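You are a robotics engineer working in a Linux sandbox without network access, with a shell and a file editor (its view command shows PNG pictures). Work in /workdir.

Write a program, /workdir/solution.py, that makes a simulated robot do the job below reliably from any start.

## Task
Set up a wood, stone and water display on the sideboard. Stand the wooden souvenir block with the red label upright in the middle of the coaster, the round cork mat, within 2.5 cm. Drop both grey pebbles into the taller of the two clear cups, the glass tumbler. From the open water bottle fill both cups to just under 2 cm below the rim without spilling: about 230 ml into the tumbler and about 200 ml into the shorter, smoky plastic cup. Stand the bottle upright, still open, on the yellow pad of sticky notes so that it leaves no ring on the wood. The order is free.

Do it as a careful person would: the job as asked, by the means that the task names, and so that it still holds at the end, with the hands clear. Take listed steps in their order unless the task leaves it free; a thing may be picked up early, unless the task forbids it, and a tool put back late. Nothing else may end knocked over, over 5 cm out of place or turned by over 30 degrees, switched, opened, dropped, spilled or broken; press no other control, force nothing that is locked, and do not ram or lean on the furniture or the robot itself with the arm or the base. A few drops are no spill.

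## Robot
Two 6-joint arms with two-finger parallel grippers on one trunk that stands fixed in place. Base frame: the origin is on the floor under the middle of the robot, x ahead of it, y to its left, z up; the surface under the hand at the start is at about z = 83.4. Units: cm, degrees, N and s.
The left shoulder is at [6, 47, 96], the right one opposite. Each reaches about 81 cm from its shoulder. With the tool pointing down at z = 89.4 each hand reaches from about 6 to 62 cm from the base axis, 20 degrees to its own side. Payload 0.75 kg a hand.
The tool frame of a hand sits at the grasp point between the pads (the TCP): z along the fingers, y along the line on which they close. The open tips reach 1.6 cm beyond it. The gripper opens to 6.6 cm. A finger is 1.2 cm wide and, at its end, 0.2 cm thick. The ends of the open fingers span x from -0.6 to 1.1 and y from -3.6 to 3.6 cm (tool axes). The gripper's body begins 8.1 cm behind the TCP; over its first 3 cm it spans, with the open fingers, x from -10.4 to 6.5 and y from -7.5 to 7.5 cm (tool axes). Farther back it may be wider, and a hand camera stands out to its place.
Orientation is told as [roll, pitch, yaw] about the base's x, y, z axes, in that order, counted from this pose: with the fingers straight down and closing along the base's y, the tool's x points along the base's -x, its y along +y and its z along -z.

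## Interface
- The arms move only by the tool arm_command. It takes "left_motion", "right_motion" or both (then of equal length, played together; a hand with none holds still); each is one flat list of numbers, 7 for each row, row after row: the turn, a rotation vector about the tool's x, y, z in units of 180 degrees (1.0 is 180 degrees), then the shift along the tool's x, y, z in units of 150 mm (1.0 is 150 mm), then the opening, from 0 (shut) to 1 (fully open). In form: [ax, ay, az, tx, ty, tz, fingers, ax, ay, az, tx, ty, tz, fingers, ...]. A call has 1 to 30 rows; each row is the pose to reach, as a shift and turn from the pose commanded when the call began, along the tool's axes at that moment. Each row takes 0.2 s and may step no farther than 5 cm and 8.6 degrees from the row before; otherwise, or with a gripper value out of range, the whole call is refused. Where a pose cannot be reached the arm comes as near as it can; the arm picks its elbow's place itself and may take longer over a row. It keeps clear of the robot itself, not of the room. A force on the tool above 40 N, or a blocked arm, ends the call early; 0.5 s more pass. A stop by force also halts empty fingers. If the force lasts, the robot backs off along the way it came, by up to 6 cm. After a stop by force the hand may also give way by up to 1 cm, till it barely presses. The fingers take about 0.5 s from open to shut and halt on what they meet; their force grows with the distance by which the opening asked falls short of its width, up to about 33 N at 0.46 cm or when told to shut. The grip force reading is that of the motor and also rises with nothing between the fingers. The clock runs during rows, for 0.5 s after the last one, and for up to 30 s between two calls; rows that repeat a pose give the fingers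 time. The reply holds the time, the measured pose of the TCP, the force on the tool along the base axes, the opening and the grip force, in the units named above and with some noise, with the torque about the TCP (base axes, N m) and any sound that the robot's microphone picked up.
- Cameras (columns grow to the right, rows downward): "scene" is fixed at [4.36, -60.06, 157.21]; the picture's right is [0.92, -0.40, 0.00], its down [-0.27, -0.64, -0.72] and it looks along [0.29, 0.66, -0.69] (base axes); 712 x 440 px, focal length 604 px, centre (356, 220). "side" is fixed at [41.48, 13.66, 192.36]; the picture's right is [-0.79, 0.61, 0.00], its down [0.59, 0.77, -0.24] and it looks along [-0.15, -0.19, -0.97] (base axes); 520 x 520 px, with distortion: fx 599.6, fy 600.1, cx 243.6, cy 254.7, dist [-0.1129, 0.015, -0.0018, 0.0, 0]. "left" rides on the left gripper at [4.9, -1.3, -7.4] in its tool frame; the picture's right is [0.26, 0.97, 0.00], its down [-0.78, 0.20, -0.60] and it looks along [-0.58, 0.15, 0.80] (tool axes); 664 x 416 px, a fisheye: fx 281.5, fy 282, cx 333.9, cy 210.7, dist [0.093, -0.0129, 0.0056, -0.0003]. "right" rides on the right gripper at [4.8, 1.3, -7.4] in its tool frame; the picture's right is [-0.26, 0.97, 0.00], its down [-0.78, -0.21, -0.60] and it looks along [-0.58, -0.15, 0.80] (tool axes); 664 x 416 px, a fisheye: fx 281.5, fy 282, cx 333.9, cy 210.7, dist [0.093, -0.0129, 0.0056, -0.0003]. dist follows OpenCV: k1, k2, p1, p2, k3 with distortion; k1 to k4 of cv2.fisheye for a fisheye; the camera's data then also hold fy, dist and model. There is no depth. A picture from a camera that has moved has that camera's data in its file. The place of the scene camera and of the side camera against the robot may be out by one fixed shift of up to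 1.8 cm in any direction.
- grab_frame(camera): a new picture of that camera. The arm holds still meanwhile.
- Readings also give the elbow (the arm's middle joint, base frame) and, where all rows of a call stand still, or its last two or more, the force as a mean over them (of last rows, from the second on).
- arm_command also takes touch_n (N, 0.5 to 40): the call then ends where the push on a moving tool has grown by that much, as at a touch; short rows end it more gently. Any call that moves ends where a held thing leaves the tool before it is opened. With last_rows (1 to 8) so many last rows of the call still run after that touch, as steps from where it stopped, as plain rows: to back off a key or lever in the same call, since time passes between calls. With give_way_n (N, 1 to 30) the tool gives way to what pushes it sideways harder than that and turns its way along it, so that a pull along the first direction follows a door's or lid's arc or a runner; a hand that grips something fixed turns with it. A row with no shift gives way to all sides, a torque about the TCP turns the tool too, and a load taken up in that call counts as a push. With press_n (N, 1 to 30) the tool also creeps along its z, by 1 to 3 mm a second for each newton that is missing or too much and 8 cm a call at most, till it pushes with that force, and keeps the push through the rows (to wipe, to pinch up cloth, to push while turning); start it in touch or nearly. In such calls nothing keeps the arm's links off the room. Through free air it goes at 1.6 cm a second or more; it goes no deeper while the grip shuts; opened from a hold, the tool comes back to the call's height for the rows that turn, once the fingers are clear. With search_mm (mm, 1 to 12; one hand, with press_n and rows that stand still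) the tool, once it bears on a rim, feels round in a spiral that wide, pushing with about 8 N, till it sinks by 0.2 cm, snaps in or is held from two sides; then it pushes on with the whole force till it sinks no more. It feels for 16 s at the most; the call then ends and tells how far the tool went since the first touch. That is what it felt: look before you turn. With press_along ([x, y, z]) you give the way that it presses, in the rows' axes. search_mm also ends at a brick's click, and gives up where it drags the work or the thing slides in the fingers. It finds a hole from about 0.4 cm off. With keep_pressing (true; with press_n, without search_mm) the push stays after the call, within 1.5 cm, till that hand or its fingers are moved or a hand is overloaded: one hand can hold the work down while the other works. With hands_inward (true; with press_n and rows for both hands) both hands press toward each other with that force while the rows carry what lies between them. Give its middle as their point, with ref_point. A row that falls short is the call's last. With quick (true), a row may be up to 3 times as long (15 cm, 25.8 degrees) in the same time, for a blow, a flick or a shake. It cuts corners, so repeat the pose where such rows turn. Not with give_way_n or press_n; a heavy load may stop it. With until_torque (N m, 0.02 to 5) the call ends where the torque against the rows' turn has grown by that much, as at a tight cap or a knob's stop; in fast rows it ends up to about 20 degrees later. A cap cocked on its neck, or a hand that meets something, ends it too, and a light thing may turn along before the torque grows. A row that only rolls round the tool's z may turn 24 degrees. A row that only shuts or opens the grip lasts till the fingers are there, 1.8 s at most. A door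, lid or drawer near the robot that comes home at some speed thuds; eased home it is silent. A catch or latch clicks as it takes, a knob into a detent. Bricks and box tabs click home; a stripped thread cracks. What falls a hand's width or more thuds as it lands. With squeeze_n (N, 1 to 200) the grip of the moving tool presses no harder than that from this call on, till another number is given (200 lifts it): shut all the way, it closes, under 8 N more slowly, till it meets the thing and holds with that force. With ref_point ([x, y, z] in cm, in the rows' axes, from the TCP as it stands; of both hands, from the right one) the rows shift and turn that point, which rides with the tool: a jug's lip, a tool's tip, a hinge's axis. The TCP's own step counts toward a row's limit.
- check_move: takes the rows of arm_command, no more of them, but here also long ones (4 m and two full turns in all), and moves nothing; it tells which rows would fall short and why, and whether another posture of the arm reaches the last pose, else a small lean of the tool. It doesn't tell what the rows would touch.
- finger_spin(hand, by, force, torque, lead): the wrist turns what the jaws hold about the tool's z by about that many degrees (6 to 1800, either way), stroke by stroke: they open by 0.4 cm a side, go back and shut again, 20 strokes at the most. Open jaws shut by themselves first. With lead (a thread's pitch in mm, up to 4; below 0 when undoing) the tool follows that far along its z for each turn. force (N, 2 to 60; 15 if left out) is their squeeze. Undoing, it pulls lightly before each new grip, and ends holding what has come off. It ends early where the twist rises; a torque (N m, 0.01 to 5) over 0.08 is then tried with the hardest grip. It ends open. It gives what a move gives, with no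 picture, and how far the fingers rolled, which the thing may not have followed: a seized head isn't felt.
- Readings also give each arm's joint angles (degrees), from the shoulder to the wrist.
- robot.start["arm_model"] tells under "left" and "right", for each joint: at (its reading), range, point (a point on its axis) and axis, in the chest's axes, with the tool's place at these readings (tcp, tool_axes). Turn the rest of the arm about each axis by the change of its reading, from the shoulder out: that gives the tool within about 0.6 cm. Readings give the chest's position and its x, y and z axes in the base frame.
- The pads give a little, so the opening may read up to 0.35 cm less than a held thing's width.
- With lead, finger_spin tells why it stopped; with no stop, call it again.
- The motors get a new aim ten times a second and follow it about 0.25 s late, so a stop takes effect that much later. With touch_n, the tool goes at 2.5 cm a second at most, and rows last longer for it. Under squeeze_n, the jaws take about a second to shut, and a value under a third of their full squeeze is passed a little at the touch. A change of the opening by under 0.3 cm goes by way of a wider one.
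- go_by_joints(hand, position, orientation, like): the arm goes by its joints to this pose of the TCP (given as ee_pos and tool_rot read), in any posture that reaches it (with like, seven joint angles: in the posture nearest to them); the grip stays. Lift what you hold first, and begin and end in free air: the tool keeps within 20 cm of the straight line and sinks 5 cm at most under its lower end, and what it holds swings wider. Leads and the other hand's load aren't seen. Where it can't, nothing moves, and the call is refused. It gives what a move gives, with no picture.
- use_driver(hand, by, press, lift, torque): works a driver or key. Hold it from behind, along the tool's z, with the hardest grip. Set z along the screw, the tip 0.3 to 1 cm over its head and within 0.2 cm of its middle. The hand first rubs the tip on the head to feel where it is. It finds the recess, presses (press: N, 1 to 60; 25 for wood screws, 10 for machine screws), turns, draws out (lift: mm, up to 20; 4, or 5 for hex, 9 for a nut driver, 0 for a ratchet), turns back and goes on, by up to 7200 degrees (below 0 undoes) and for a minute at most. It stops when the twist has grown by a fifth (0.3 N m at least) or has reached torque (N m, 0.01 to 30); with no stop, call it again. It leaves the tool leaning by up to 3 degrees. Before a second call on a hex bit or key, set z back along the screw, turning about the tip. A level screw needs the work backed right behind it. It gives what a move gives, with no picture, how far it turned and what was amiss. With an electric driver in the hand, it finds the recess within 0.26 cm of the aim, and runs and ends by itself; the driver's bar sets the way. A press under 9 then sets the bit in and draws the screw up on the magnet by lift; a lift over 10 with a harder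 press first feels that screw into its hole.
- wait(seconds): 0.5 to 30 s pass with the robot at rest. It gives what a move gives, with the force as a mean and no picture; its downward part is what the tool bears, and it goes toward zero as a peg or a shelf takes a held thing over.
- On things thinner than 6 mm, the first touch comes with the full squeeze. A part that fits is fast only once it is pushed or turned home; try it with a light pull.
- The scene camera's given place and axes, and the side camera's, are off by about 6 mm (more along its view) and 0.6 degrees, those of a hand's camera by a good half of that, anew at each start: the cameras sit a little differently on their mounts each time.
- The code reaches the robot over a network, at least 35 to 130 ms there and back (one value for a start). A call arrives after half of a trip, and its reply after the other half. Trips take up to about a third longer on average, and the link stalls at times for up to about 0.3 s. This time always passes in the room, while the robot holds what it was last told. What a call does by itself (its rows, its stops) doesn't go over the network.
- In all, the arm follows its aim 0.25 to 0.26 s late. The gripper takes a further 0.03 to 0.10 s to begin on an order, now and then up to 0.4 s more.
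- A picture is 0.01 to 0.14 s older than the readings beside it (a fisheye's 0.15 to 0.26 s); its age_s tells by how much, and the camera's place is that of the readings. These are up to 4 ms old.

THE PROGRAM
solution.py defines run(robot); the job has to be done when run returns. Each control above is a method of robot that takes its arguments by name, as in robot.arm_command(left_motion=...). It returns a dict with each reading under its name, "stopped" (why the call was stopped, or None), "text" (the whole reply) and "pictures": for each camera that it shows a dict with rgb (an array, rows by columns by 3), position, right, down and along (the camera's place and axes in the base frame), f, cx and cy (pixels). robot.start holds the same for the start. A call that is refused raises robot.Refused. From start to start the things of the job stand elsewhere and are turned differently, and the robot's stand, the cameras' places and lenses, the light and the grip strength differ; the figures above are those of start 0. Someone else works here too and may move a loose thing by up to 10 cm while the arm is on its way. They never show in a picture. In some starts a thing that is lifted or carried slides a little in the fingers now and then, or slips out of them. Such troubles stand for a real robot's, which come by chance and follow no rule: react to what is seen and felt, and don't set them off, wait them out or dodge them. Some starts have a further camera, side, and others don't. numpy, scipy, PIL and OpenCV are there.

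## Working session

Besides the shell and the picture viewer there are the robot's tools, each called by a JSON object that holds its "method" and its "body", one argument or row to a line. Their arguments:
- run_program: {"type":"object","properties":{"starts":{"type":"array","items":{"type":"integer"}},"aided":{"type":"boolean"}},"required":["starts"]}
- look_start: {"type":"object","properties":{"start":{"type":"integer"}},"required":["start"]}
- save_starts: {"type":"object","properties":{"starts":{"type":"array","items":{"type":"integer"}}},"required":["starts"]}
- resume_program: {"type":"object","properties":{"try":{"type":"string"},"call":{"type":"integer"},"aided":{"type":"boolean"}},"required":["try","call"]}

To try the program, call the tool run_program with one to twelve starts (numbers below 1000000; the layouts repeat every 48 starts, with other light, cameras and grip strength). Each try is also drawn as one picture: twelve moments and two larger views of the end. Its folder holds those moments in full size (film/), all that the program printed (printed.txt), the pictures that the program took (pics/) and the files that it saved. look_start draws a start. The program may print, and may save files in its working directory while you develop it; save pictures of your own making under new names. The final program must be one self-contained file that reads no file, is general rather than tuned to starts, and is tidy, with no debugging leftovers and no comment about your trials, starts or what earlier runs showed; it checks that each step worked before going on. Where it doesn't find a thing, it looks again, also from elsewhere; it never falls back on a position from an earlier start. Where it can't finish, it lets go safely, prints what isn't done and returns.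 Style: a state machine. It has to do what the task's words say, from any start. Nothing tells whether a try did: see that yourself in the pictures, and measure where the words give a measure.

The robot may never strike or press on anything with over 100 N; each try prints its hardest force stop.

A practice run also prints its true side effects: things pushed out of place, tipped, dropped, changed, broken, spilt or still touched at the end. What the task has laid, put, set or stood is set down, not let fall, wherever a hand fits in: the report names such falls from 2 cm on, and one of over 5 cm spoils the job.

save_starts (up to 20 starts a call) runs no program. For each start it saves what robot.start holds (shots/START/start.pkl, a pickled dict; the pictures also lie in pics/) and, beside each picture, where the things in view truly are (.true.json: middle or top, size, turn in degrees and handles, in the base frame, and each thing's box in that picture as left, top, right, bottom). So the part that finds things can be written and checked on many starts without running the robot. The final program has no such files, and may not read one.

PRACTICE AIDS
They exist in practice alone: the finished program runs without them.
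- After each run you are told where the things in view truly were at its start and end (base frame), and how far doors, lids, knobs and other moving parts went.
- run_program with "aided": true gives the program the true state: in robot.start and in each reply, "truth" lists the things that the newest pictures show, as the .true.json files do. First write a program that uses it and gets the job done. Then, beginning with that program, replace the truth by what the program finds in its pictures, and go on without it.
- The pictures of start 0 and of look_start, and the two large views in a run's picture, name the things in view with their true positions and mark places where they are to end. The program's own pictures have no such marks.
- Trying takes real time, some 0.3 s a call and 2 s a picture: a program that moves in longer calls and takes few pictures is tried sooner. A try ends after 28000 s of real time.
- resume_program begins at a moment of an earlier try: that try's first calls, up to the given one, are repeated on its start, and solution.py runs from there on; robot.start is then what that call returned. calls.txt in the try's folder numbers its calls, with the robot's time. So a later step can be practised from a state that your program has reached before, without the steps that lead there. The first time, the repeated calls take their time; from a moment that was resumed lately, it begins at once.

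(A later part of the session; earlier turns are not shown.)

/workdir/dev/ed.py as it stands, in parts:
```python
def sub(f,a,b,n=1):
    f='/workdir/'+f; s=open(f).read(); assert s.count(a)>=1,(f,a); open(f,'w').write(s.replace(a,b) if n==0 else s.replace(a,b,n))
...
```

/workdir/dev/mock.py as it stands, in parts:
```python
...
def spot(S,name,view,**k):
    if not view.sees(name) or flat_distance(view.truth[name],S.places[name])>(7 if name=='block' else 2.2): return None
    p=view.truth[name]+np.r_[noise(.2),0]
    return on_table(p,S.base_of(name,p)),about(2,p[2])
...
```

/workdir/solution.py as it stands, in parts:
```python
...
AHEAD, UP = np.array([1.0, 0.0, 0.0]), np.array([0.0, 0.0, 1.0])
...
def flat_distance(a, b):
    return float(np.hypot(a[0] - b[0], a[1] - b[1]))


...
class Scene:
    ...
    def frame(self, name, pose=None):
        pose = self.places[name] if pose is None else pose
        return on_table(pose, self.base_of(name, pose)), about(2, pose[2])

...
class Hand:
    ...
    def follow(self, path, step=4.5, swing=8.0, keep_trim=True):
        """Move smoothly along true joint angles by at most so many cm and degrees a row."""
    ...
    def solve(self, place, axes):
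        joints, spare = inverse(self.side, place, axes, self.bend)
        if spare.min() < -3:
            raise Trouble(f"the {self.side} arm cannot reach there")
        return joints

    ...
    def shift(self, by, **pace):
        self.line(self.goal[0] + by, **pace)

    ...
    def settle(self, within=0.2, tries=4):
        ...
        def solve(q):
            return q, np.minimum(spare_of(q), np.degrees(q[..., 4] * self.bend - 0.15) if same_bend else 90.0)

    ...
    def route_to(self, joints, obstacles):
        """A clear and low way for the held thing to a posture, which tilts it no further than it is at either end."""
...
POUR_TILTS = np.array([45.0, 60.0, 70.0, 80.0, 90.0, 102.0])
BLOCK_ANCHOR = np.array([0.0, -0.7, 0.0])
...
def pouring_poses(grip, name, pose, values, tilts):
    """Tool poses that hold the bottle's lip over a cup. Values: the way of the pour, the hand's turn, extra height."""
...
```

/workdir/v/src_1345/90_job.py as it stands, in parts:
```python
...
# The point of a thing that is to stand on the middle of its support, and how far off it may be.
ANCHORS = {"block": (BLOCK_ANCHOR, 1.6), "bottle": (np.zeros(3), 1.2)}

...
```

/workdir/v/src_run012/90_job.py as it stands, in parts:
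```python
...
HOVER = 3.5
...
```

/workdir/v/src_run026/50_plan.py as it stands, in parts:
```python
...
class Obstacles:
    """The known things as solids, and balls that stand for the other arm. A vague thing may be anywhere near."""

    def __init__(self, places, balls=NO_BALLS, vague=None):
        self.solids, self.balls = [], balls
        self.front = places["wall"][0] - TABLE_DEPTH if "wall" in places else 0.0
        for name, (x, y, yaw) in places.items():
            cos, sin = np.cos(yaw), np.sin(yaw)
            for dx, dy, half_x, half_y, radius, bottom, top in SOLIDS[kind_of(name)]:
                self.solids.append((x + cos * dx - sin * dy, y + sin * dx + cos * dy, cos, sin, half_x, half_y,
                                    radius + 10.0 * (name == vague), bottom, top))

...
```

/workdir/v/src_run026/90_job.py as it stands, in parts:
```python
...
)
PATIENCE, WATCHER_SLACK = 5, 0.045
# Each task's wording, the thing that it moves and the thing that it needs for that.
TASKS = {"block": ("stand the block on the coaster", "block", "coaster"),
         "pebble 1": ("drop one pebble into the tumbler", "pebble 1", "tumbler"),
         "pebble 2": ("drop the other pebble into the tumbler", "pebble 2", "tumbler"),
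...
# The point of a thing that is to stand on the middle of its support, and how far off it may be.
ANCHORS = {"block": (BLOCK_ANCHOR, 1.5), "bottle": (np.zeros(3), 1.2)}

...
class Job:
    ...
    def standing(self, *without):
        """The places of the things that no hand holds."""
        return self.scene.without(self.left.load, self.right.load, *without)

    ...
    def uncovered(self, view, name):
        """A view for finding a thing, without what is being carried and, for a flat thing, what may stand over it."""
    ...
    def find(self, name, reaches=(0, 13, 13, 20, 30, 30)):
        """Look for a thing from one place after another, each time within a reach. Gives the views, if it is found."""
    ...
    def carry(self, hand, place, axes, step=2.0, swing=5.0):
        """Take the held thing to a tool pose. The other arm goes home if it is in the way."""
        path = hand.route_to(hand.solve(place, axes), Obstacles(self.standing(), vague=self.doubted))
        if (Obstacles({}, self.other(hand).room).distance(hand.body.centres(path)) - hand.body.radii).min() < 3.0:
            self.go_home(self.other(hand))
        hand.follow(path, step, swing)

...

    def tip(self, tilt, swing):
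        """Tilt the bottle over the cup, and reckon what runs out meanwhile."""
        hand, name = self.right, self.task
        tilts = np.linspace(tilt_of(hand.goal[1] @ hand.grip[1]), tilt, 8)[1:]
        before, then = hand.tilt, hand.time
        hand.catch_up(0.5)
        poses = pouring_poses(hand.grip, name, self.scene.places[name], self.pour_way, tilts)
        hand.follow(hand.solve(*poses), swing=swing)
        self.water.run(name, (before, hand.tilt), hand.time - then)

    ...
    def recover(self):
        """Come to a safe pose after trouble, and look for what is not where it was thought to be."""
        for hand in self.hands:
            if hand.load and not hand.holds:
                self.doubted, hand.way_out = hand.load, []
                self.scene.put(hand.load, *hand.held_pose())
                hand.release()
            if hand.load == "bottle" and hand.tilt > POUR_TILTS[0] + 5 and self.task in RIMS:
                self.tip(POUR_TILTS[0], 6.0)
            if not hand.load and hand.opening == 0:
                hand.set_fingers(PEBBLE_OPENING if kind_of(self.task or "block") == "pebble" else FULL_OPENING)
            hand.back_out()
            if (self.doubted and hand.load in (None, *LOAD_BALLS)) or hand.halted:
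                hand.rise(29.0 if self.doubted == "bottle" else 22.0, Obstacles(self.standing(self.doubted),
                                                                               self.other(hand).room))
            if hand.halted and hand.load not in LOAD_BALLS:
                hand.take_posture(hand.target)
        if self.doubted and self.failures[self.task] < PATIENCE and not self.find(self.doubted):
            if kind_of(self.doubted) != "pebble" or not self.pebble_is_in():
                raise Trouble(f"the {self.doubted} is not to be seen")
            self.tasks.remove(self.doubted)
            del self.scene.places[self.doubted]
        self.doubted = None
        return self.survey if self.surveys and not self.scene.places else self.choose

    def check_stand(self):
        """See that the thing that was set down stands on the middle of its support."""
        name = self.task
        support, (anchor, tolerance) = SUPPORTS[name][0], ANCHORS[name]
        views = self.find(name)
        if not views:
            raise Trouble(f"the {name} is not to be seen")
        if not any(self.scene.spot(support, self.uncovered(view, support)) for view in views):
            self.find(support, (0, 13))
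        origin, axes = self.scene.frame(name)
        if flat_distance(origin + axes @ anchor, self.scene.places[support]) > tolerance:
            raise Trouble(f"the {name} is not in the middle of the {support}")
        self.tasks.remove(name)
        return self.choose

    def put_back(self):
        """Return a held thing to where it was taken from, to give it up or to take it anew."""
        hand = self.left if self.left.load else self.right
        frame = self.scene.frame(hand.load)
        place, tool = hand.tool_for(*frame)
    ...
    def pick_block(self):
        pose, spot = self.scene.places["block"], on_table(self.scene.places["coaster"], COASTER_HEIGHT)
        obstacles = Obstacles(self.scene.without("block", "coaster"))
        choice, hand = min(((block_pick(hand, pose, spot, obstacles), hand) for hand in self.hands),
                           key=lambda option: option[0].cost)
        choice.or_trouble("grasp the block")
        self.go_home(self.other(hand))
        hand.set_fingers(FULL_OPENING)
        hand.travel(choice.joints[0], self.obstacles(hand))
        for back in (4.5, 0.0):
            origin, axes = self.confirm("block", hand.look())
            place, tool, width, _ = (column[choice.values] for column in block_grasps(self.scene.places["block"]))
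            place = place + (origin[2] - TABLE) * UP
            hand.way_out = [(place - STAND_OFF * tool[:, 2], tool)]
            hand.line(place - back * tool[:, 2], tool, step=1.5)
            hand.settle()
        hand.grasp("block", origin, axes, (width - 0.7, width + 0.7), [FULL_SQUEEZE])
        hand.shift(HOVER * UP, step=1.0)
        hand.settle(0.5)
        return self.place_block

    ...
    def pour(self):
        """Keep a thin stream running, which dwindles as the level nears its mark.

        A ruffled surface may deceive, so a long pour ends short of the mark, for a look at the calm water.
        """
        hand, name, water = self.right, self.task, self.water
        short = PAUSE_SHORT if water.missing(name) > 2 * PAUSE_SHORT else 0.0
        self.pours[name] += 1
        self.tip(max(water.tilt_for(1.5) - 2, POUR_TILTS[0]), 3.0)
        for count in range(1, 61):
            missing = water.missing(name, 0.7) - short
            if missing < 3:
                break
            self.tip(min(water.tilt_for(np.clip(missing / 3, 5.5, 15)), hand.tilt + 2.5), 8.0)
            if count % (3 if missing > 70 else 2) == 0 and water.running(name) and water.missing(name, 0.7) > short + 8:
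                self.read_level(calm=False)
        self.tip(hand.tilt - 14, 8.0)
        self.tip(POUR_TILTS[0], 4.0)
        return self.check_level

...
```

```bash
cd /workdir && grep -n "def span" -A4 src/*.py | head; grep -n "period" src/*.py | head -20; python - <<'E'
exec(open('/workdir/dev/ed.py').read())
sub('src/90_job.py','''        if not any(self.scene.spot(support, self.uncovered(view, support)) for view in views):
            self.find(support, (0, 13))
        origin, axes = self.scene.frame(name)
        if flat_distance(origin + axes @ anchor, self.scene.places[support]) > tolerance:
''','''        origin, axes = self.scene.frame(name)
        middle = origin + axes @ anchor
        pairs = [[self.scene.spot(each, self.uncovered(view, each)) for each in (name, support)] for view in views]
        offsets = [thing[0] + thing[1] @ anchor - under[0] for thing, under in pairs if thing and under]
        if offsets:
            self.scene.places[support][:2] = (middle - np.mean(offsets, 0))[:2]
        else:
            self.find(support, (0, 13))
        if flat_distance(middle, self.scene.places[support]) > tolerance:
''')
sub('src/90_job.py','''"""See that the thing that was set down stands on the middle of its support."""''','''"""See that the thing that was set down stands on the middle of its support, best in views that show both."""''')
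sub('src/90_job.py','(BLOCK_ANCHOR, 1.5)','(BLOCK_ANCHOR, 1.6)')
sub('src/90_job.py','''    def tip(self, tilt, swing):
        """Tilt the bottle over the cup, and reckon what runs out meanwhile."""''','''    def tip(self, tilt, swing, lift=0.0):
        """Tilt the bottle over the cup, so much higher than planned, and reckon what runs out meanwhile."""''')
sub('src/90_job.py','''        poses = pouring_poses(hand.grip, name, self.scene.places[name], self.pour_way, tilts)
        hand.follow(hand.solve(*poses), swing=swing)
''','''        places, axes = pouring_poses(hand.grip, name, self.scene.places[name], self.pour_way, tilts)
        hand.follow(hand.solve(places + np.linspace(0, lift, 8)[1:, None] * UP, axes), swing=swing)
''')
sub('src/90_job.py','self.tip(POUR_TILTS[0], 4.0)','self.tip(POUR_TILTS[0], 4.0, TRAIL)')
sub('src/90_job.py','self.tip(POUR_TILTS[0], 6.0)','self.tip(POUR_TILTS[0], 6.0, TRAIL)')
sub('src/90_job.py','''        path = hand.route_to(hand.solve(place, axes), Obstacles(self.standing(), vague=self.doubted))''','''        path = hand.route_to(hand.solve(place, axes), Obstacles(self.standing(), vague=self.doubted, taller=TRAIL))''')
sub('src/90_job.py','''        hand.shift(HOVER * UP, step=1.0)
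        return self.drop_pebble''','''        hand.shift(HOVER * UP, step=1.0)
        hand.settle(0.8, 2)
        return self.drop_pebble''')
sub('src/90_job.py','''PATIENCE, WATCHER_SLACK = 5, 0.045
''','''PATIENCE, WATCHER_SLACK = 5, 0.045
# So far the soft joints may leave a rising hand below its way.
TRAIL = 2.0
''')
sub('src/50_plan.py','vague=None):\n        self.solids','vague=None, taller=0.0):\n        self.solids')
sub('src/50_plan.py','radius + 10.0 * (name == vague), bottom, top))','radius + 10.0 * (name == vague), bottom, top + taller))')
E
./build.sh; awk 'length>120' solution.py | head -3 | cut -c1-80; timeout 560 python dev/mock.py 0-47 11 q move 2>&1 | tail -15
```

```text
src/10_view.py:96:def span(reach, step):
src/10_view.py-97-    count = int(round(reach / step))
src/10_view.py-98-    return np.arange(-count, count + 1) * step
src/10_view.py-99-
src/10_view.py-100-
src/40_shapes.py:47:    period: the turn after which it looks the same, or 0 for a round thing.
src/40_shapes.py:51:    def __init__(self, curves, profiles=(), contrasts=(), period=0.0, warmth=None):
src/40_shapes.py:52:        self.curves, self.period, self.warmth = joined(*curves), period, warmth
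src/40_shapes.py:53:        self.wobble = span(0.135, 0.045) if period else [0.0]
src/40_shapes.py:162:    "pad": Shape([face(level_corners(3.8, 3.8, 0.75), UP, 0.8)], period=np.pi / 2,
src/40_shapes.py:167:                   period=2 * np.pi, warmth=(BLOCK_TOP, 0.25, 2.0),
src/40_shapes.py:203:    turns = np.arange(0, shape.period - 0.01, np.pi / 12) if yaw is None else yaw + span(np.pi / 4, np.pi / 12)
src/40_shapes.py:204:    if shape.period:
src/40_shapes.py:213:        for reach, step in ((3.0, 1.0), (1.0, 0.5)) if shape.period else ():
src/55_scene.py:90:        steps = span(7.2 if shape.period else 2.4, 0.3)
2190 lines
TRUE_NAMES = {'block': 'wooden souvenir block', 'bottle': 'water bottle', 'cup':
    with open('dev.txt', 'a') as f: print('%3d %5.1f' % (DEV['calls'], max(h.tim
    t = min(c, key=lambda t: flat_distance(t['centre'], near)); p = np.array(t['
11/11 ok   t322 cpu 16 pics45 pitch 7 tilt45 gap(-1.8, 'tumbler', 'drop_pebble', 'right') cost(4, 'grasp the pebble') 2 (moved pad) | place_bottle:pad is not where it was.
21/11 ok   t347 cpu 15 pics45 pitch 8 tilt45 gap(-1.8, 'tumbler', 'drop_pebble', 'right') cost(5, 'grasp the block') 2 (moved pebble 2) | pick_pebble:pebble 2 is not where it was.
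30/11 ok   t318 cpu 19 pics46 pitch 9 tilt45 gap(0.5, 'bottle', 'pick_pebble', 'right') cost(6, 'grasp the pebble') 5 drop_pebble:no clear way for right arm. | (moved cup) | aim_bottle:cup is not where it was.
failed 0 of 48 risk, pebble time, time [  1.4    9.3  331.64]
```

```bash
cd /workdir && timeout 570 python dev/mock.py 0-47 12 q slip 2>&1 | tail -12 | cut -c1-330
```

```text
 2/12 ok   t362 cpu 20 pics51 pitch 9 tilt45 gap(-1.8, 'tumbler', 'drop_pebble', 'right') cost(5, 'grasp the block') 2 (slip) | pour:bottle slipped out of fingers.
 3/12 ok   t374 cpu 21 pics51 pitch 7 tilt45 gap(-0.3, 'chest', 'pick_block', 'right') cost(23, 'grasp the pebble') 2 (slip) | pour:bottle slipped out of fingers.
11/12 FAIL t309 cpu 14 pics41 pitch 9 tilt45 gap(1.2, 'coaster', 'place_block', 'left') cost(132, 'grasp the pebble') 7 (slip) | drop_pebble:pebble 1 slipped out of fingers. | pick_pebble:no room to grasp pebble.
21/12 ok   t371 cpu 16 pics46 pitch 9 tilt45 gap(-0.3, 'tumbler', 'pick_pebble', 'right') cost(17, 'grasp the pebble') 2 (slip) | drop_pebble:pebble 2 slipped out of fingers.
24/12 FAIL t306 cpu 15 pics41 pitch16 tilt45 gap(0.9, 'wall', 'place_bottle', 'right') cost(144, 'grasp the pebble') 7 (slip) | drop_pebble:pebble 1 slipped out of fingers. | pick_pebble:no room to grasp pebble.
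failed 2 of 48 risk, pebble time, time [  1.27   9.11 350.57]
```

```bash
cd /workdir && sed -n 1,200p dev/mock.py | cut -c1-220 | head -120
```

```text
# kinematic mock: python dev/mock.py starts(seq like 0-47 or 3,5) seed [v] [move] [slip]
import os
os.environ['OMP_NUM_THREADS']=os.environ['OPENBLAS_NUM_THREADS']='1'
exec(open('/workdir/dev/lib.py').read())
import traceback, multiprocessing, builtins
cv2.setNumThreads(1)
M=dict()
def heading_vector(d): return np.array([np.cos(np.radians(d)),np.sin(np.radians(d)),0.])
def out(*a):
    M['log'].append(' '.join(str(x) for x in a))
    if M['v']: builtins.print(*a)
def print(*a): out('!!',*a); M['said'].append(M['state']+':'+str(a[0]))
class Refused(Exception): pass
class FakeRobot:
    Refused=Refused
    def __init__(s,st): s.start=st
class FakeView:
    def __init__(s,hand):
        s.side=hand.side; s.tcp,s.tool=hand.pose; s.camera=hand.mount.carried(s.tcp,s.tool); s.truth={k:v.copy() for k,v in M['truth'].items() if k not in M['held'].values()}
    def hiding(s,*a): return s
    def sees(s,name):
        if name not in s.truth: return False
        c=SHAPES[kind_of(name)].contours(s.truth[name][None],s.camera.place)[0][0]
        return ((np.linalg.norm(c-s.camera.place,axis=1)<62)&(np.abs(s.camera.pixels(c)-s.camera.centre)<s.camera.centre-4).all(1)).mean()>.3
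calibrate_mount=lambda m,rgb:m
def calibrate_arms(views): return {s:np.zeros(6) for s in SHOULDERS}
Hand.view_of=lambda h,p:FakeView(h)
def look(h,still=True):
    if still: h.rest(.7)
    M['pics']+=1; return FakeView(h)
Hand.look=look
def noise(sd): return M['rng'].normal(0,sd,2)
def survey(S,views):
    S.places={k:p+np.r_[noise(.3),0] for k,p in M['truth'].items()}
    if M['rng'].random()<.7: S.places['pebble 1'],S.places['pebble 2']=S.places['pebble 2'],S.places['pebble 1']; T=M['truth']; T['pebble 1'],T['pebble 2']=T['pebble 2'],T['pebble 1']
Scene.survey=survey
def spot(S,name,view,**k):
    if not view.sees(name) or flat_distance(view.truth[name],S.places[name])>(7 if name=='block' else 2.2): return None
    p=view.truth[name]+np.r_[noise(.2),0]
    return on_table(p,S.base_of(name,p)),about(2,p[2])
Scene.spot=spot
def refind(S,name,views,reach,unturned=False):
    if any(v.sees(name) for v in views) and flat_distance(M['truth'][name],S.places[name])<reach:
        return M['truth'][name]+np.r_[noise(.25),0],True
    return S.places[name],False
Scene.refind=refind
Scene.pebbles_inside=lambda S,v:M['inside']
def check_grip(h,view):
    if not M.get('slid'):
        M['slid']=True; o,a=h.grip; r=M['rng']; t=turn(np.radians(r.normal(0,[1,3,1]))); h.grip=(t@(o-a[:,2]*abs(r.normal(0,.6))),t@a)
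Hand.check_grip=check_grip
WIDTH={'bottle':5.9,'pebble':2.1}
def command(h,aims,**k):
    if not np.isfinite(aims).all(): raise Exception('nan')
    P,A,_=forward(h.side,np.vstack([h.aim,aims]))
    if len(aims)>30 or np.linalg.norm(np.diff(P,axis=0),axis=1).max()>5 or np.degrees(np.linalg.norm(turn_of(A[1:]@np.swapaxes(A[:-1],1,2)),axis=1)).max()>8.6: out('ROW TOO LONG'); M['said'].append('ROW')
    spare=np.degrees(np.minimum(aims-JOINT_RANGES[:,0],JOINT_RANGES[:,1]-aims).min())
    if spare<-.5 or np.abs(aims[:,4]).min()<.12: M['said'].append('LIMIT %s %.0f q5 %.0f'%(M['state'],spare,np.degrees(np.abs(aims[:,4]).min())))
    M['t']+=.2*len(aims)+.6; M['calls']+=1; job=M['job']
    body=h.body; skip=list(M['held'].values())+M['near']
    for n,p in M['truth'].items():
        if n in skip or (n=='tumbler' and M['state']=='drop_pebble' and flat_distance(P[-1],p)<2.5 and flat_distance(P[0],p)<4): continue
        if M['state']=='survey' and n=='chest': continue
        g=(Obstacles({n:p}).distance(body.centres(aims))-body.radii).min()
        if g<M['gap'][0] and not (n in('coaster','pad') and h.load): M['gap']=(round(float(g),1),n,M['state'],h.side)
    g=(Obstacles({},job.other(h).room).distance(body.centres(aims))-body.radii).min()
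    if g<M['gap'][0]: M['gap']=(round(float(g),1),'arm',M['state'],h.side)
    if h.load=='bottle' and M['state'] not in('pour','check_level'):
        B=A@h.grip[1]; M['pitch']=max(M['pitch'],np.abs(np.degrees(np.arcsin((A[:,:,1]*np.cross(B[:,:,2],UP)).sum(1)))).max()); M['tilt']=max(M['tilt'],np.degrees(np.arccos(B[:,2,2].clip(-1,1))).max())
    if h.load and kind_of(h.load)=='pebble':
        hh=P[1:,2]-TABLE-1.4; T=M['truth']; outside=np.hypot(*(P[1:,:2]-T['tumbler'][:2]).T)>2.6
        pr=np.clip(1-(P[1:,0]-T['wall'][0]+33)/(1.5*np.maximum(hh,.1)),0,1)*outside*np.clip(hh/8,0,1); M['risk']+=.2*pr.sum()+.6*pr[-1]; M['tp']+=.2*outside.sum()+.6*outside[-1]
    h.aim=aims[-1]; h.readings=aims[-1].copy(); h.time=M['t']; tcp=h.pose[0]
    if M['held'].get(h.side):
        n=M['held'][h.side]
        if h.opening>h.width+.3 or (M['slip'] and h.load and M['rng'].random()<M['slip']):
            del M['held'][h.side]; o,a=h.held_pose()
            if h.load: out('SLIP',n); M['said'].append('(slip)'); o=o+np.r_[noise(1.5),0]; M['slip']=0
            M['truth'][n]=np.r_[o[:2],np.radians(heading_of(a[:,0]))]; M['near']=M['near']+[n]
            if kind_of(n)=='pebble' and flat_distance(o,M['truth']['tumbler'])<3: M['inside']+=1; del M['truth'][n]
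            h.width=h.opening
    elif h.opening==0 and h.width>0:
        n=min((n for n in M['truth'] if kind_of(n) in('block','bottle','pebble')),key=lambda n:flat_distance(M['truth'][n],tcp))
        if flat_distance(M['truth'][n],tcp)<5: M['held'][h.side]=n; M['slid']=False; h.width=WIDTH.get(kind_of(n),1.0 if tcp[2]>TABLE+8 else 5.0)
        else: h.width=0.
    else: h.width=h.opening
    if h.load and not h.holds: raise Trouble(f'the {h.load} slipped out of the fingers')
Hand.command=command
def take_posture(h,j): h.readings=j.copy(); h.aim,h.target,h.halted=j,j,False; M['t']+=2; M['calls']+=1
Hand.take_posture=take_posture
def touch_down(h,place,axes,early,*a,**k): h.line(place+(early+.4)*UP,axes,step=1.); h.line(place,axes); M['t']+=8
Hand.touch_down=touch_down
class Gauge:
    levels=None
    def __init__(s,*a): pass
    def scores(s,v,room): pass
def pour(job):
    job.tip(70,3.); job.tip(90 if job.task=='tumbler' else 100,8.); job.tip(80,8.); job.tip(45,4.); job.water.poured[job.task][:]=volume_at(job.task,RIMS[job.task][0]-FREEBOARD); M['t']+=30; M['filled'].append(job.task)
    return job.check_level
Job.pour=pour; Water.weigh=Water.run=lambda *a,**k:None
_heads=head_table(); head_table=lambda:_heads
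def shove():
    name=M['move']; T=M['truth']
    for _ in range(200):
        p=T[name]+np.r_[heading_vector(M['rng'].uniform(0,360))[:2]*M['rng'].uniform(4,10),0]
        if p[0]>T['wall'][0]-32 and Obstacles(wo(T,name)).distance(on_table(p,.2)[None])[0]>FOOTPRINTS[kind_of(name)]+(3 if name=='block' else 1.5): T[name]=p; M['said'].append(f'(moved {name})'); break
    M['move']=None
def state(n):
    f=getattr(Job,n)
    def g(job):
        M['state']=n; M['job']=job; out('%5.0f'%M['t'],'==',n,job.task)
        if n.startswith(('pick','drop')): M['near']=[TASKS[job.task][1]] if n.startswith('pick') else []
        elif n in('aim_bottle','place_bottle','place_block','finish'): M['near']=[]
        if M['move'] and job.task and M['move'] in TASKS[job.task][1:] and M['move'] not in M['held'].values() and n.startswith(('pick','place','drop','aim')): shove()
        if len(M['log'])>1500: raise Exception('endless')
        return f(job)
    g.__name__=n; setattr(Job,n,g)
for n in 'survey recover pick_block place_block pick_pebble pinch_pebble drop_pebble check_pebble pick_bottle aim_bottle pour check_level place_bottle check_stand put_back finish'.split():
    if hasattr(Job,n): state(n)
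_or=Choice.or_trouble
```

```bash
cd /workdir && sed -n 120,200p dev/mock.py | cut -c1-260; for s in 11 24; do timeout 200 python dev/mock.py $s 12 v slip 2>&1 | grep -A7 SLIP | cut -c1-200; done
```

```text
_or=Choice.or_trouble
def or_trouble(c,what):
    out('      choice',what,'cost %.1f'%c.cost,np.round(c.values,2),'q',np.degrees(c.joints[0]).round(0)); M['cost']=max(M['cost'],(round(c.cost),what)); return _or(c,what)
Choice.or_trouble=or_trouble
def one(a):
    s,seed=a; rng=np.random.default_rng(s+1000*seed); T=true_places(s)
    if 'lid' not in T: T['lid']=T['chest']+[-3.7,-59.8,0]
    for n in NEEDED: T[n]=T[n]+np.r_[rng.normal(0,.25,2),0]
    T['lamp']=np.array([T['wall'][0]-8.3,min(-48.5,T['lid'][1]-4.5,min(T[n][1] for n in NEEDED)-12),0])
    M.update(rng=rng,truth=T,first=dict(T),held={},near=[],log=[],said=[],t=0,calls=0,pics=0,inside=0,gap=(9,),cost=(0,''),v='v' in sys.argv,state='',filled=[],pitch=0,tilt=0,risk=0,tp=0,
             slip=.03*('slip' in sys.argv),move=NEEDED[rng.integers(8)] if 'move' in sys.argv else None)
    t0=time.process_time(); st=load(int(rng.integers(60)) if seed else s)[0]
    try: job=M['job']=Job(FakeRobot(st)); job.run()
    except Exception: M['said'].append(traceback.format_exc())
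    ok=M['inside']==2 and len(set(M['filled']))==2 and flat_distance(T['block'],T['coaster'])<2.5 and flat_distance(T['bottle'],T['pad'])<1.5 and not M['held']
    said=[]; [said.append(x) for x in M['said'] if x not in said]
    return ok,M['gap'][0],len(M['said']),(M['risk'],M['tp'],M['t']),'%2d/%d %s t%3.0f cpu%3.0f pics%2d pitch%2.0f tilt%2.0f gap%s cost%s %d %s'%(s,seed,'ok  ' if ok else 'FAIL',M['t'],time.process_time()-t0,M['pics'],M['pitch'],M['tilt'],M['gap'],M['cost'],len
def seq(a): return [x for p in a.split(',') for x in (range(int(p.split('-')[0]),int(p.split('-')[-1])+1))]
if __name__=='__main__':
    jobs=[(s,k) for k in seq(sys.argv[2]) for s in seq(sys.argv[1])]; bad=0; risks=[]
    with multiprocessing.Pool(2) as P:
        for ok,gap,said,risk,line in (P.imap(one,jobs) if len(jobs)>1 else map(one,jobs)):
            bad+=not ok; risks.append(risk)
            if 'q' not in sys.argv or not ok or gap<0 or said>('move' in sys.argv or 'slip' in sys.argv)*3: builtins.print(line,flush=True)
    builtins.print('failed',bad,'of',len(jobs),'risk, pebble time, time',np.mean(risks,0))
SLIP pebble 1
!! Trouble: the pebble 1 slipped out of the fingers.
  101 == recover pebble 1
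      choice look at the pebble 1 cost 3.0 [ 0. 50. 42.] q [105.  30.  59. -39. 101. 101.]
      choice look at the pebble 1 cost 3.1 [45. 50. 42.] q [ 98. -29. 130. -37.  59.  67.]
  110 == pick_pebble pebble 1
      choice grasp the pebble cost 131.8 [67.5 60.   0. ] q [ 56.  10. 110.  11.  31. -20.]
!! Trouble: no room to grasp the pebble.
SLIP pebble 1
!! Trouble: the pebble 1 slipped out of the fingers.
  102 == recover pebble 1
      choice look at the pebble 1 cost 4.0 [ 0. 50. 49.] q [111.  -1.  96. -37.  99. 110.]
      choice look at the pebble 1 cost 4.5 [30. 40. 49.] q [152. -38. 144. -42. 102. 124.]
  112 == pick_pebble pebble 1
      choice grasp the pebble cost 144.2 [-45.  42.   0.] q [ 72.  38.  76. -42.  92. 125.]
!! Trouble: no room to grasp the pebble.
```

{"method": "run_program", "body": {
  "starts": [171,172,173,174,175,176,177,178],
  "aided": true
}}

```text
start 171: the program ran to its end; ended at 428 s after 343 calls; force stops 0; side effects: none; picture: runs/027_start171/film.png
truly, at the start (base frame, cm): wooden souvenir block middle [37.5, -7.4, 89.7], turned -90.0 degrees; coaster top [35.6, 13.5, 84.0], turned 96.0 degrees; pebble middle [29.6, -26.4, 84.1], turned -126.0 degrees; tumbler middle [34.0, -18.7, 88.0], turned -90.0 degrees; pebble middle [50.7, -24.1, 84.1], turned -126.0 degrees; water bottle middle [39.5, -37.7, 94.1], turned -137.0 degrees; clear pen cup middle [47.6, -12.0, 87.2], turned 25.0 degrees; sticky notes middle [55.0, -33.8, 83.9], turned -32.0 degrees; model ship middle [45.2, 63.0, 103.6], turned -90.0 degrees; forest picture block middle [39.5, 54.7, 87.4], turned -90.0 degrees; right light bar button middle [52.2, -54.3, 95.6], slid to -0.0 (shut 0.0, open 0.3); lid middle [47.0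, -46.7, 84.1], turned -90.0 degrees; brass trophy middle [50.0, -2.6, 93.1], turned -90.0 degrees; keepsake chest lid middle [50.4, 13.1, 95.4], turned to -0.0 degrees (shut 0.0, open 92.0)
truly, at the end (base frame, cm): wooden souvenir block middle [35.3, 12.4, 90.3], turned -105.0 degrees; coaster top [35.6, 13.6, 84.0], turned 96.0 degrees; pebble middle [32.1, -19.2, 85.7], turned -174.0 degrees; tumbler middle [34.0, -18.7, 88.0], turned -90.0 degrees; pebble middle [34.6, -18.4, 85.3], turned -118.0 degrees; water bottle middle [54.9, -33.9, 95.1], turned -157.0 degrees; clear pen cup middle [47.6, -12.0, 87.2], turned 25.0 degrees; sticky notes middle [55.0, -33.8, 83.9], turned -32.0 degrees; model ship middle [45.2, 63.0, 103.6], turned -90.0 degrees; right light bar button middle [52.2, -54.3, 95.6], slid to -0.0 (shut 0.0, open 0.3); lid middle [47.0, -46.7, 84.1], turned -90.0 degrees
truly, parts that move: right light bar button slides from 0 (shut) to 3 (open) mm: -0 at the start, -0 to -0 on the way, -0 at the end; keepsake chest lid turns from 0 (shut) to 92 (open) degrees: -0 at the start, -0 to -0 on the way, -0 at the end; keepsake chest drawer slides from 0 (shut) to 90 (open) mm: 0 at the start, 0 to 0 on the way, 0 at the end; sideboard drawer slides from 0 (shut) to 195 (open) mm: 0 at the start, 0 to 0 on the way, 0 at the end

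start 172: the program ran to its end; ended at 417 s after 324 calls; force stops 0; side effects: none; picture: runs/027_start172/film.png
truly, at the start (base frame, cm): wooden souvenir block middle [38.6, -2.0, 89.7], turned -90.0 degrees; coaster top [37.8, 17.3, 84.0], turned 67.0 degrees; pebble middle [39.8, -27.5, 84.1], turned 139.0 degrees; tumbler middle [36.2, -15.2, 88.0], turned 164.0 degrees; pebble middle [46.1, -19.4, 84.1], turned 84.0 degrees; water bottle middle [44.8, -37.3, 94.1], turned 121.0 degrees; clear pen cup middle [55.4, -20.7, 87.2], turned 113.0 degrees; sticky notes middle [55.1, -31.9, 83.9], turned 170.0 degrees; model ship middle [50.2, 63.0, 103.6], turned -90.0 degrees; forest picture block middle [44.5, 54.7, 87.4], turned -90.0 degrees; lid middle [52.0, -45.0, 84.1], turned -90.0 degrees; right light bar button middle [57.2, -54.3, 95.6], slid to -0.0 (shut 0.0, open 0.3); brass trophy middle [55.0, -0.9, 93.1], turned -90.0 degrees; coaster middle [37.8, 17.3, 83.7], turned 67.0 degrees
truly, at the end (base frame, cm): wooden souvenir block middle [38.0, 18.2, 90.3], turned -88.0 degrees; coaster top [37.9, 17.3, 84.0], turned 67.0 degrees; pebble middle [34.8, -15.9, 85.2], turned 142.0 degrees; tumbler middle [36.2, -15.2, 88.0], turned 164.0 degrees; pebble middle [36.8, -14.8, 85.3], turned 86.0 degrees; water bottle middle [54.8, -31.9, 95.1], turned 119.0 degrees; clear pen cup middle [55.4, -20.7, 87.2], turned 113.0 degrees; sticky notes middle [55.1, -31.9, 83.9], turned 170.0 degrees; model ship middle [50.2, 63.0, 103.6], turned -90.0 degrees; forest picture block middle [44.5, 54.7, 87.4], turned -90.0 degrees; right light bar button middle [57.2, -54.3, 95.6], slid to -0.0 (shut 0.0, open 0.3); lid middle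 [52.0, -45.0, 84.1], turned -90.0 degrees; coaster middle [37.9, 17.3, 83.7], turned 67.0 degrees
truly, parts that move: right light bar button slides from 0 (shut) to 3 (open) mm: -0 at the start, -0 to -0 on the way, -0 at the end; keepsake chest lid turns from 0 (shut) to 92 (open) degrees: -0 at the start, -0 to -0 on the way, -0 at the end; keepsake chest drawer slides from 0 (shut) to 90 (open) mm: 0 at the start, 0 to 0 on the way, 0 at the end; sideboard drawer slides from 0 (shut) to 195 (open) mm: 0 at the start, 0 to 0 on the way, 0 at the end

start 173: the program ran to its end; ended at 453 s after 331 calls; force stops 0; side effects: none; picture: runs/027_start173/film.png
truly, at the start (base frame, cm): wooden souvenir block middle [28.7, -1.0, 89.7], turned -90.0 degrees; coaster top [30.1, 12.7, 84.0], turned 95.0 degrees; pebble middle [28.9, -31.1, 84.1], turned -92.0 degrees; tumbler middle [32.9, -20.1, 88.0], turned 101.0 degrees; pebble middle [36.3, -29.0, 84.1], turned -93.0 degrees; water bottle middle [39.9, -37.3, 94.1], turned 10.0 degrees; clear pen cup middle [48.4, -12.0, 87.2], turned -174.0 degrees; sticky notes middle [51.3, -28.9, 83.9], turned -30.0 degrees; model ship middle [45.2, 58.0, 103.6], turned -90.0 degrees; right light bar button middle [52.2, -59.3, 95.6], slid to -0.0 (shut 0.0, open 0.3); forest picture block middle [39.5, 49.7, 87.4], turned -90.0 degrees; lid middle [42.5, -46.0, 84.1], turned -90.0 degrees; keepsake chest lid middle [45.9, 13.8, 95.4], turned to -0.0 degrees (shut 0.0, open 92.0); camera middle [44.0, 9.4, 101.1], turned -90.0 degrees
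truly, at the end (base frame, cm): wooden souvenir block middle [30.3, 12.4, 90.3], turned -75.0 degrees; coaster top [30.2, 12.6, 84.0], turned 96.0 degrees; pebble middle [31.5, -19.7, 85.2], turned -88.0 degrees; tumbler middle [32.9, -20.0, 88.0], turned 101.0 degrees; pebble middle [34.8, -19.8, 85.3], turned -76.0 degrees; water bottle middle [51.3, -29.2, 95.1], turned 2.0 degrees; clear pen cup middle [48.4, -12.0, 87.2], turned -174.0 degrees; sticky notes middle [51.3, -28.9, 83.9], turned -31.0 degrees; model ship middle [45.2, 58.0, 103.6], turned -90.0 degrees; forest picture block middle [39.5, 49.7, 87.4], turned -90.0 degrees; right light bar button middle [52.2, -59.3, 95.6], slid to -0.0 (shut 0.0, open 0.3); lid middle [42.5, -46.0, 84.1], turned -90.0 degrees; keepsake chest lid middle [45.9, 13.8, 95.4], turned to -0.0 degrees (shut 0.0, open 92.0); camera middle [44.0, 9.4, 101.1], turned -90.0 degrees
truly, parts that move: right light bar button slides from 0 (shut) to 3 (open) mm: -0 at the start, -0 to -0 on the way, -0 at the end; keepsake chest lid turns from 0 (shut) to 92 (open) degrees: -0 at the start, -0 to -0 on the way, -0 at the end; keepsake chest drawer slides from 0 (shut) to 90 (open) mm: 0 at the start, 0 to 0 on the way, 0 at the end; sideboard drawer slides from 0 (shut) to 195 (open) mm: 0 at the start, 0 to 0 on the way, 0 at the end
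Trouble: the pebble 2 is not where it was.

start 174: the program ran to its end; ended at 412 s after 316 calls; force stops 0; side effects: none; picture: runs/027_start174/film.png
truly, at the start (base frame, cm): wooden souvenir block middle [37.5, -8.5, 89.7], turned -90.0 degrees; coaster top [30.8, 16.0, 84.0], turned 93.0 degrees; pebble middle [29.1, -27.9, 84.1], turned 114.0 degrees; tumbler middle [34.0, -19.8, 88.0], turned -90.0 degrees; pebble middle [48.1, -39.9, 84.1], turned 20.0 degrees; water bottle middle [40.0, -35.9, 94.1], turned 81.0 degrees; clear pen cup middle [49.7, -17.4, 87.2], turned -108.0 degrees; sticky notes middle [55.9, -33.3, 83.9], turned 179.0 degrees; model ship middle [45.3, 63.0, 103.6], turned -90.0 degrees; forest picture block middle [39.5, 54.7, 87.4], turned -90.0 degrees; right light bar button middle [52.2, -54.3, 95.6], slid to -0.0 (shut 0.0, open 0.3); lid middle [47.0, -47.8, 84.1], turned -90.0 degrees; coaster middle [30.8, 16.0, 83.7], turned 93.0 degrees
truly, at the end (base frame, cm): wooden souvenir block middle [30.8, 14.9, 90.3], turned -90.0 degrees; coaster top [30.8, 16.0, 84.0], turned 93.0 degrees; pebble middle [33.2, -18.2, 85.7], turned 153.0 degrees; tumbler middle [33.9, -19.7, 88.0], turned -88.0 degrees; pebble middle [33.8, -19.9, 85.3], turned 61.0 degrees; water bottle middle [55.3, -33.5, 95.1], turned 79.0 degrees; clear pen cup middle [49.7, -17.4, 87.2], turned -108.0 degrees; sticky notes middle [55.9, -33.3, 83.9], turned 179.0 degrees; model ship middle [45.3, 63.0, 103.6], turned -90.0 degrees; right light bar button middle [52.2, -54.3, 95.6], slid to -0.0 (shut 0.0, open 0.3); forest picture block middle [39.5, 54.7, 87.4], turned -90.0 degrees; lid middle [47.0, -47.8, 84.1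], turned -90.0 degrees; coaster middle [30.8, 16.0, 83.7], turned 93.0 degrees
truly, parts that move: right light bar button slides from 0 (shut) to 3 (open) mm: -0 at the start, -0 to -0 on the way, -0 at the end; keepsake chest lid turns from 0 (shut) to 92 (open) degrees: -0 at the start, -0 to -0 on the way, -0 at the end; keepsake chest drawer slides from 0 (shut) to 90 (open) mm: 0 at the start, 0 to 0 on the way, 0 at the end; sideboard drawer slides from 0 (shut) to 195 (open) mm: 0 at the start, 0 to 0 on the way, 0 at the end

start 175: the program ran to its end; ended at 429 s after 337 calls; force stops 0; side effects: none; picture: runs/027_start175/film.png
truly, at the start (base frame, cm): wooden souvenir block middle [36.3, 3.9, 89.7], turned -90.0 degrees; coaster top [35.7, 32.9, 84.0], turned -13.0 degrees; pebble middle [42.5, -23.7, 84.1], turned 8.0 degrees; tumbler middle [34.3, -8.0, 88.0], turned -90.0 degrees; pebble middle [46.7, -5.4, 84.1], turned -19.0 degrees; water bottle middle [49.4, -29.3, 94.1], turned -169.0 degrees; clear pen cup middle [56.6, -6.0, 87.2], turned -85.0 degrees; sticky notes middle [51.1, -18.3, 83.9], turned -20.0 degrees; model ship middle [50.2, 68.0, 103.6], turned -90.0 degrees; forest picture block middle [44.5, 59.7, 87.4], turned -90.0 degrees; coaster middle [35.7, 32.9, 83.7], turned -13.0 degrees; keepsake chest lid middle [50.7, 23.8, 95.4], turned to -0.0 degrees (shut 0.0, open 92.0); camera middle [48.8, 19.4, 101.1], turned -90.0 degrees; lid middle [47.3, -36.0, 84.1], turned -90.0 degrees; brass trophy middle [50.3, 8.1, 93.1], turned -90.0 degrees; keepsake chest middle [51.0, 23.8, 89.0], turned -90.0 degrees
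truly, at the end (base frame, cm): wooden souvenir block middle [35.6, 32.8, 90.3], turned -60.0 degrees; coaster top [35.6, 33.0, 84.0], turned -12.0 degrees; pebble middle [35.1, -6.2, 85.2], turned -49.0 degrees; tumbler middle [34.3, -8.0, 88.0], turned -90.0 degrees; pebble middle [32.8, -7.0, 85.3], turned 12.0 degrees; water bottle middle [51.0, -18.2, 95.1], turned -166.0 degrees; clear pen cup middle [56.6, -6.0, 87.2], turned -85.0 degrees; sticky notes middle [51.1, -18.3, 83.9], turned -20.0 degrees; coaster middle [35.6, 33.0, 83.7], turned -12.0 degrees; right light bar button middle [57.2, -49.3, 95.6], slid to -0.0 (shut 0.0, open 0.3); model ship middle [50.2, 68.0, 103.6], turned -90.0 degrees; camera middle [48.8, 19.4, 101.1], turned -90.0 degrees; lid middle [47.3, -36.0, 84.1], turned -90.0 degrees; keepsake chest lid middle [50.7, 23.8, 95.4], turned to -0.0 degrees (shut 0.0, open 92.0); keepsake chest middle [51.0, 23.8, 89.0], turned -90.0 degrees; keepsake chest drawer middle [48.9, 23.8, 85.7], slid to 0.0 (shut 0.0, open 9.0)
truly, parts that move: keepsake chest lid turns from 0 (shut) to 92 (open) degrees: -0 at the start, -0 to -0 on the way, -0 at the end; keepsake chest drawer slides from 0 (shut) to 90 (open) mm: 0 at the start, 0 to 0 on the way, 0 at the end; right light bar button slides from 0 (shut) to 3 (open) mm: -0 at the start, -0 to -0 on the way, -0 at the end; sideboard drawer slides from 0 (shut) to 195 (open) mm: 0 at the start, 0 to 0 on the way, 0 at the end

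start 176: the program ran to its end; ended at 471 s after 351 calls; force stops 0; side effects: none; picture: runs/027_start176/film.png
truly, at the start (base frame, cm): wooden souvenir block middle [28.8, 4.9, 89.7], turned -90.0 degrees; coaster top [32.5, 23.9, 84.0], turned 156.0 degrees; pebble middle [37.6, -27.5, 84.1], turned -94.0 degrees; tumbler middle [32.2, -11.8, 88.0], turned 80.0 degrees; pebble middle [27.0, -22.9, 84.1], turned 57.0 degrees; water bottle middle [38.1, -35.5, 94.1], turned -174.0 degrees; clear pen cup middle [50.1, -8.3, 87.2], turned -81.0 degrees; sticky notes middle [52.4, -29.3, 83.9], turned -73.0 degrees; model ship middle [45.2, 63.0, 103.6], turned -90.0 degrees; forest picture block middle [39.5, 54.7, 87.4], turned -90.0 degrees; keepsake chest lid middle [50.4, 21.1, 95.4], turned to -0.0 degrees (shut 0.0, open 92.0); camera middle [48.5, 16.7, 101.1], turned -90.0 degrees; lid middle [47.0, -38.7, 84.1], turned -90.0 degrees; coaster middle [32.5, 23.9, 83.7], turned 156.0 degrees; keepsake chest middle [50.7, 21.1, 89.0], turned -90.0 degrees; keepsake chest drawer middle [48.6, 21.1, 85.7], slid to 0.0 (shut 0.0, open 9.0)
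truly, at the end (base frame, cm): wooden souvenir block middle [32.7, 22.9, 90.3], turned -91.0 degrees; coaster top [32.5, 23.8, 84.0], turned 156.0 degrees; pebble middle [30.7, -11.8, 85.3], turned -55.0 degrees; tumbler middle [32.2, -11.8, 88.0], turned 80.0 degrees; pebble middle [32.9, -11.9, 85.3], turned 119.0 degrees; water bottle middle [52.4, -29.3, 95.1], turned -170.0 degrees; clear pen cup middle [50.1, -8.3, 87.2], turned -81.0 degrees; sticky notes middle [52.4, -29.3, 83.9], turned -73.0 degrees; model ship middle [45.2, 63.0, 103.6], turned -90.0 degrees; right light bar button middle [52.2, -54.3, 95.6], slid to -0.0 (shut 0.0, open 0.3); forest picture block middle [39.5, 54.7, 87.4], turned -90.0 degrees; lid middle [47.0, -38.7, 84.1], turned -90.0 degrees; coaster middle [32.5, 23.8, 83.7], turned 156.0 degrees; camera middle [48.5, 16.7, 101.1], turned -90.0 degrees; keepsake chest lid middle [50.4, 21.1, 95.4], turned to -0.0 degrees (shut 0.0, open 92.0)
truly, parts that move: keepsake chest lid turns from 0 (shut) to 92 (open) degrees: -0 at the start, -0 to -0 on the way, -0 at the end; keepsake chest drawer slides from 0 (shut) to 90 (open) mm: 0 at the start, 0 to 0 on the way, 0 at the end; right light bar button slides from 0 (shut) to 3 (open) mm: -0 at the start, -0 to -0 on the way, -0 at the end; sideboard drawer slides from 0 (shut) to 195 (open) mm: 0 at the start, 0 to 0 on the way, 0 at the end
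Trouble: the block slipped out of the fingers.

start 177: the program ran to its end; ended at 422 s after 345 calls; force stops 0; side effects: none; picture: runs/027_start177/film.png
truly, at the start (base frame, cm): wooden souvenir block middle [28.8, -2.0, 89.7], turned -90.0 degrees; coaster top [31.4, 16.3, 84.0], turned 70.0 degrees; pebble middle [36.8, -24.1, 84.1], turned -33.0 degrees; tumbler middle [34.0, -17.0, 88.0], turned -90.0 degrees; pebble middle [34.0, -35.2, 84.1], turned -149.0 degrees; water bottle middle [43.7, -36.5, 94.1], turned 155.0 degrees; clear pen cup middle [50.4, -15.4, 87.2], turned -58.0 degrees; sticky notes middle [54.1, -27.0, 83.9], turned -93.0 degrees; model ship middle [45.2, 63.0, 103.6], turned -90.0 degrees; forest picture block middle [39.5, 54.7, 87.4], turned -90.0 degrees; right light bar button middle [52.2, -54.3, 95.6], slid to -0.0 (shut 0.0, open 0.3); lid middle [47.0, -45.0, 84.1], turned -90.0 degrees; keepsake chest lid middle [50.4, 14.8, 95.4], turned to -0.0 degrees (shut 0.0, open 92.0); camera middle [48.5, 10.4, 101.1], turned -90.0 degrees; coaster middle [31.4, 16.3, 83.7], turned 70.0 degrees
truly, at the end (base frame, cm): wooden souvenir block middle [31.1, 16.3, 90.3], turned -89.0 degrees; coaster top [31.4, 16.3, 84.0], turned 71.0 degrees; pebble middle [32.1, -17.4, 85.3], turned -33.0 degrees; tumbler middle [34.0, -17.0, 88.0], turned -90.0 degrees; pebble middle [34.2, -17.0, 85.3], turned -122.0 degrees; water bottle middle [53.7, -26.8, 95.1], turned 156.0 degrees; clear pen cup middle [50.4, -15.4, 87.2], turned -58.0 degrees; sticky notes middle [54.1, -27.0, 83.9], turned -93.0 degrees; model ship middle [45.2, 63.0, 103.6], turned -90.0 degrees; right light bar button middle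 [52.2, -54.3, 95.6], slid to -0.0 (shut 0.0, open 0.3); forest picture block middle [39.5, 54.7, 87.4], turned -90.0 degrees; lid middle [47.0, -45.0, 84.1], turned -90.0 degrees; coaster middle [31.4, 16.3, 83.7], turned 71.0 degrees; keepsake chest lid middle [50.4, 14.8, 95.4], turned to -0.0 degrees (shut 0.0, open 92.0)
truly, parts that move: right light bar button slides from 0 (shut) to 3 (open) mm: -0 at the start, -0 to -0 on the way, -0 at the end; keepsake chest lid turns from 0 (shut) to 92 (open) degrees: -0 at the start, -0 to -0 on the way, -0 at the end; keepsake chest drawer slides from 0 (shut) to 90 (open) mm: 0 at the start, 0 to 0 on the way, 0 at the end; sideboard drawer slides from 0 (shut) to 195 (open) mm: 0 at the start, 0 to 0 on the way, 0 at the end

start 178: the program ran to its end; ended at 414 s after 322 calls; force stops 0; side effects: none; picture: runs/027_start178/film.png
truly, at the start (base frame, cm): wooden souvenir block middle [39.9, 3.1, 89.7], turned -90.0 degrees; coaster top [31.0, 21.7, 84.0], turned 122.0 degrees; pebble middle [36.5, -21.3, 84.1], turned 22.0 degrees; tumbler middle [29.7, -9.9, 88.0], turned 92.0 degrees; pebble middle [41.1, -12.0, 84.1], turned 62.0 degrees; water bottle middle [43.8, -27.9, 94.1], turned -17.0 degrees; clear pen cup middle [50.5, -9.3, 87.2], turned 109.0 degrees; sticky notes middle [54.5, -34.4, 83.9], turned 5.0 degrees; model ship middle [45.2, 68.0, 103.6], turned -90.0 degrees; right light bar button middle [52.2, -49.3, 95.6], slid to -0.0 (shut 0.0, open 0.3); forest picture block middle [39.5, 59.7, 87.4], turned -90.0 degrees; lid middle [47.0, -39.7, 84.1], turned -90.0 degrees; keepsake chest lid middle [50.4, 20.1, 95.4], turned to -0.0 degrees (shut 0.0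, open 92.0); camera middle [48.5, 15.7, 101.1], turned -90.0 degrees; coaster middle [31.0, 21.7, 83.7], turned 122.0 degrees; keepsake chest middle [50.7, 20.1, 89.0], turned -90.0 degrees
truly, at the end (base frame, cm): wooden souvenir block middle [31.3, 21.2, 90.3], turned -91.0 degrees; coaster top [31.0, 21.7, 84.0], turned 122.0 degrees; pebble middle [31.0, -9.5, 85.5], turned -34.0 degrees; tumbler middle [29.7, -9.9, 88.0], turned 93.0 degrees; pebble middle [29.2, -9.9, 85.3], turned 78.0 degrees; water bottle middle [53.8, -34.6, 95.1], turned -17.0 degrees; clear pen cup middle [50.5, -9.3, 87.2], turned 109.0 degrees; sticky notes middle [54.5, -34.4, 83.9], turned 5.0 degrees; right light bar button middle [52.2, -49.3, 95.6], slid to -0.0 (shut 0.0, open 0.3); model ship middle [45.2, 68.0, 103.6], turned -90.0 degrees; forest picture block middle [39.5, 59.7, 87.4], turned -90.0 degrees; lid middle [47.0, -39.7, 84.1], turned -90.0 degrees; coaster middle [31.0, 21.7, 83.7], turned 122.0 degrees; camera middle [48.5, 15.7, 101.1], turned -90.0 degrees; keepsake chest lid middle [50.4, 20.1, 95.4], turned to -0.0 degrees (shut 0.0, open 92.0)
truly, parts that move: right light bar button slides from 0 (shut) to 3 (open) mm: -0 at the start, -0 to -0 on the way, -0 at the end; keepsake chest lid turns from 0 (shut) to 92 (open) degrees: -0 at the start, -0 to -0 on the way, -0 at the end; keepsake chest drawer slides from 0 (shut) to 90 (open) mm: 0 at the start, 0 to 0 on the way, 0 at the end; sideboard drawer slides from 0 (shut) to 195 (open) mm: 0 at the start, 0 to 0 on the way, 0 at the end
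```

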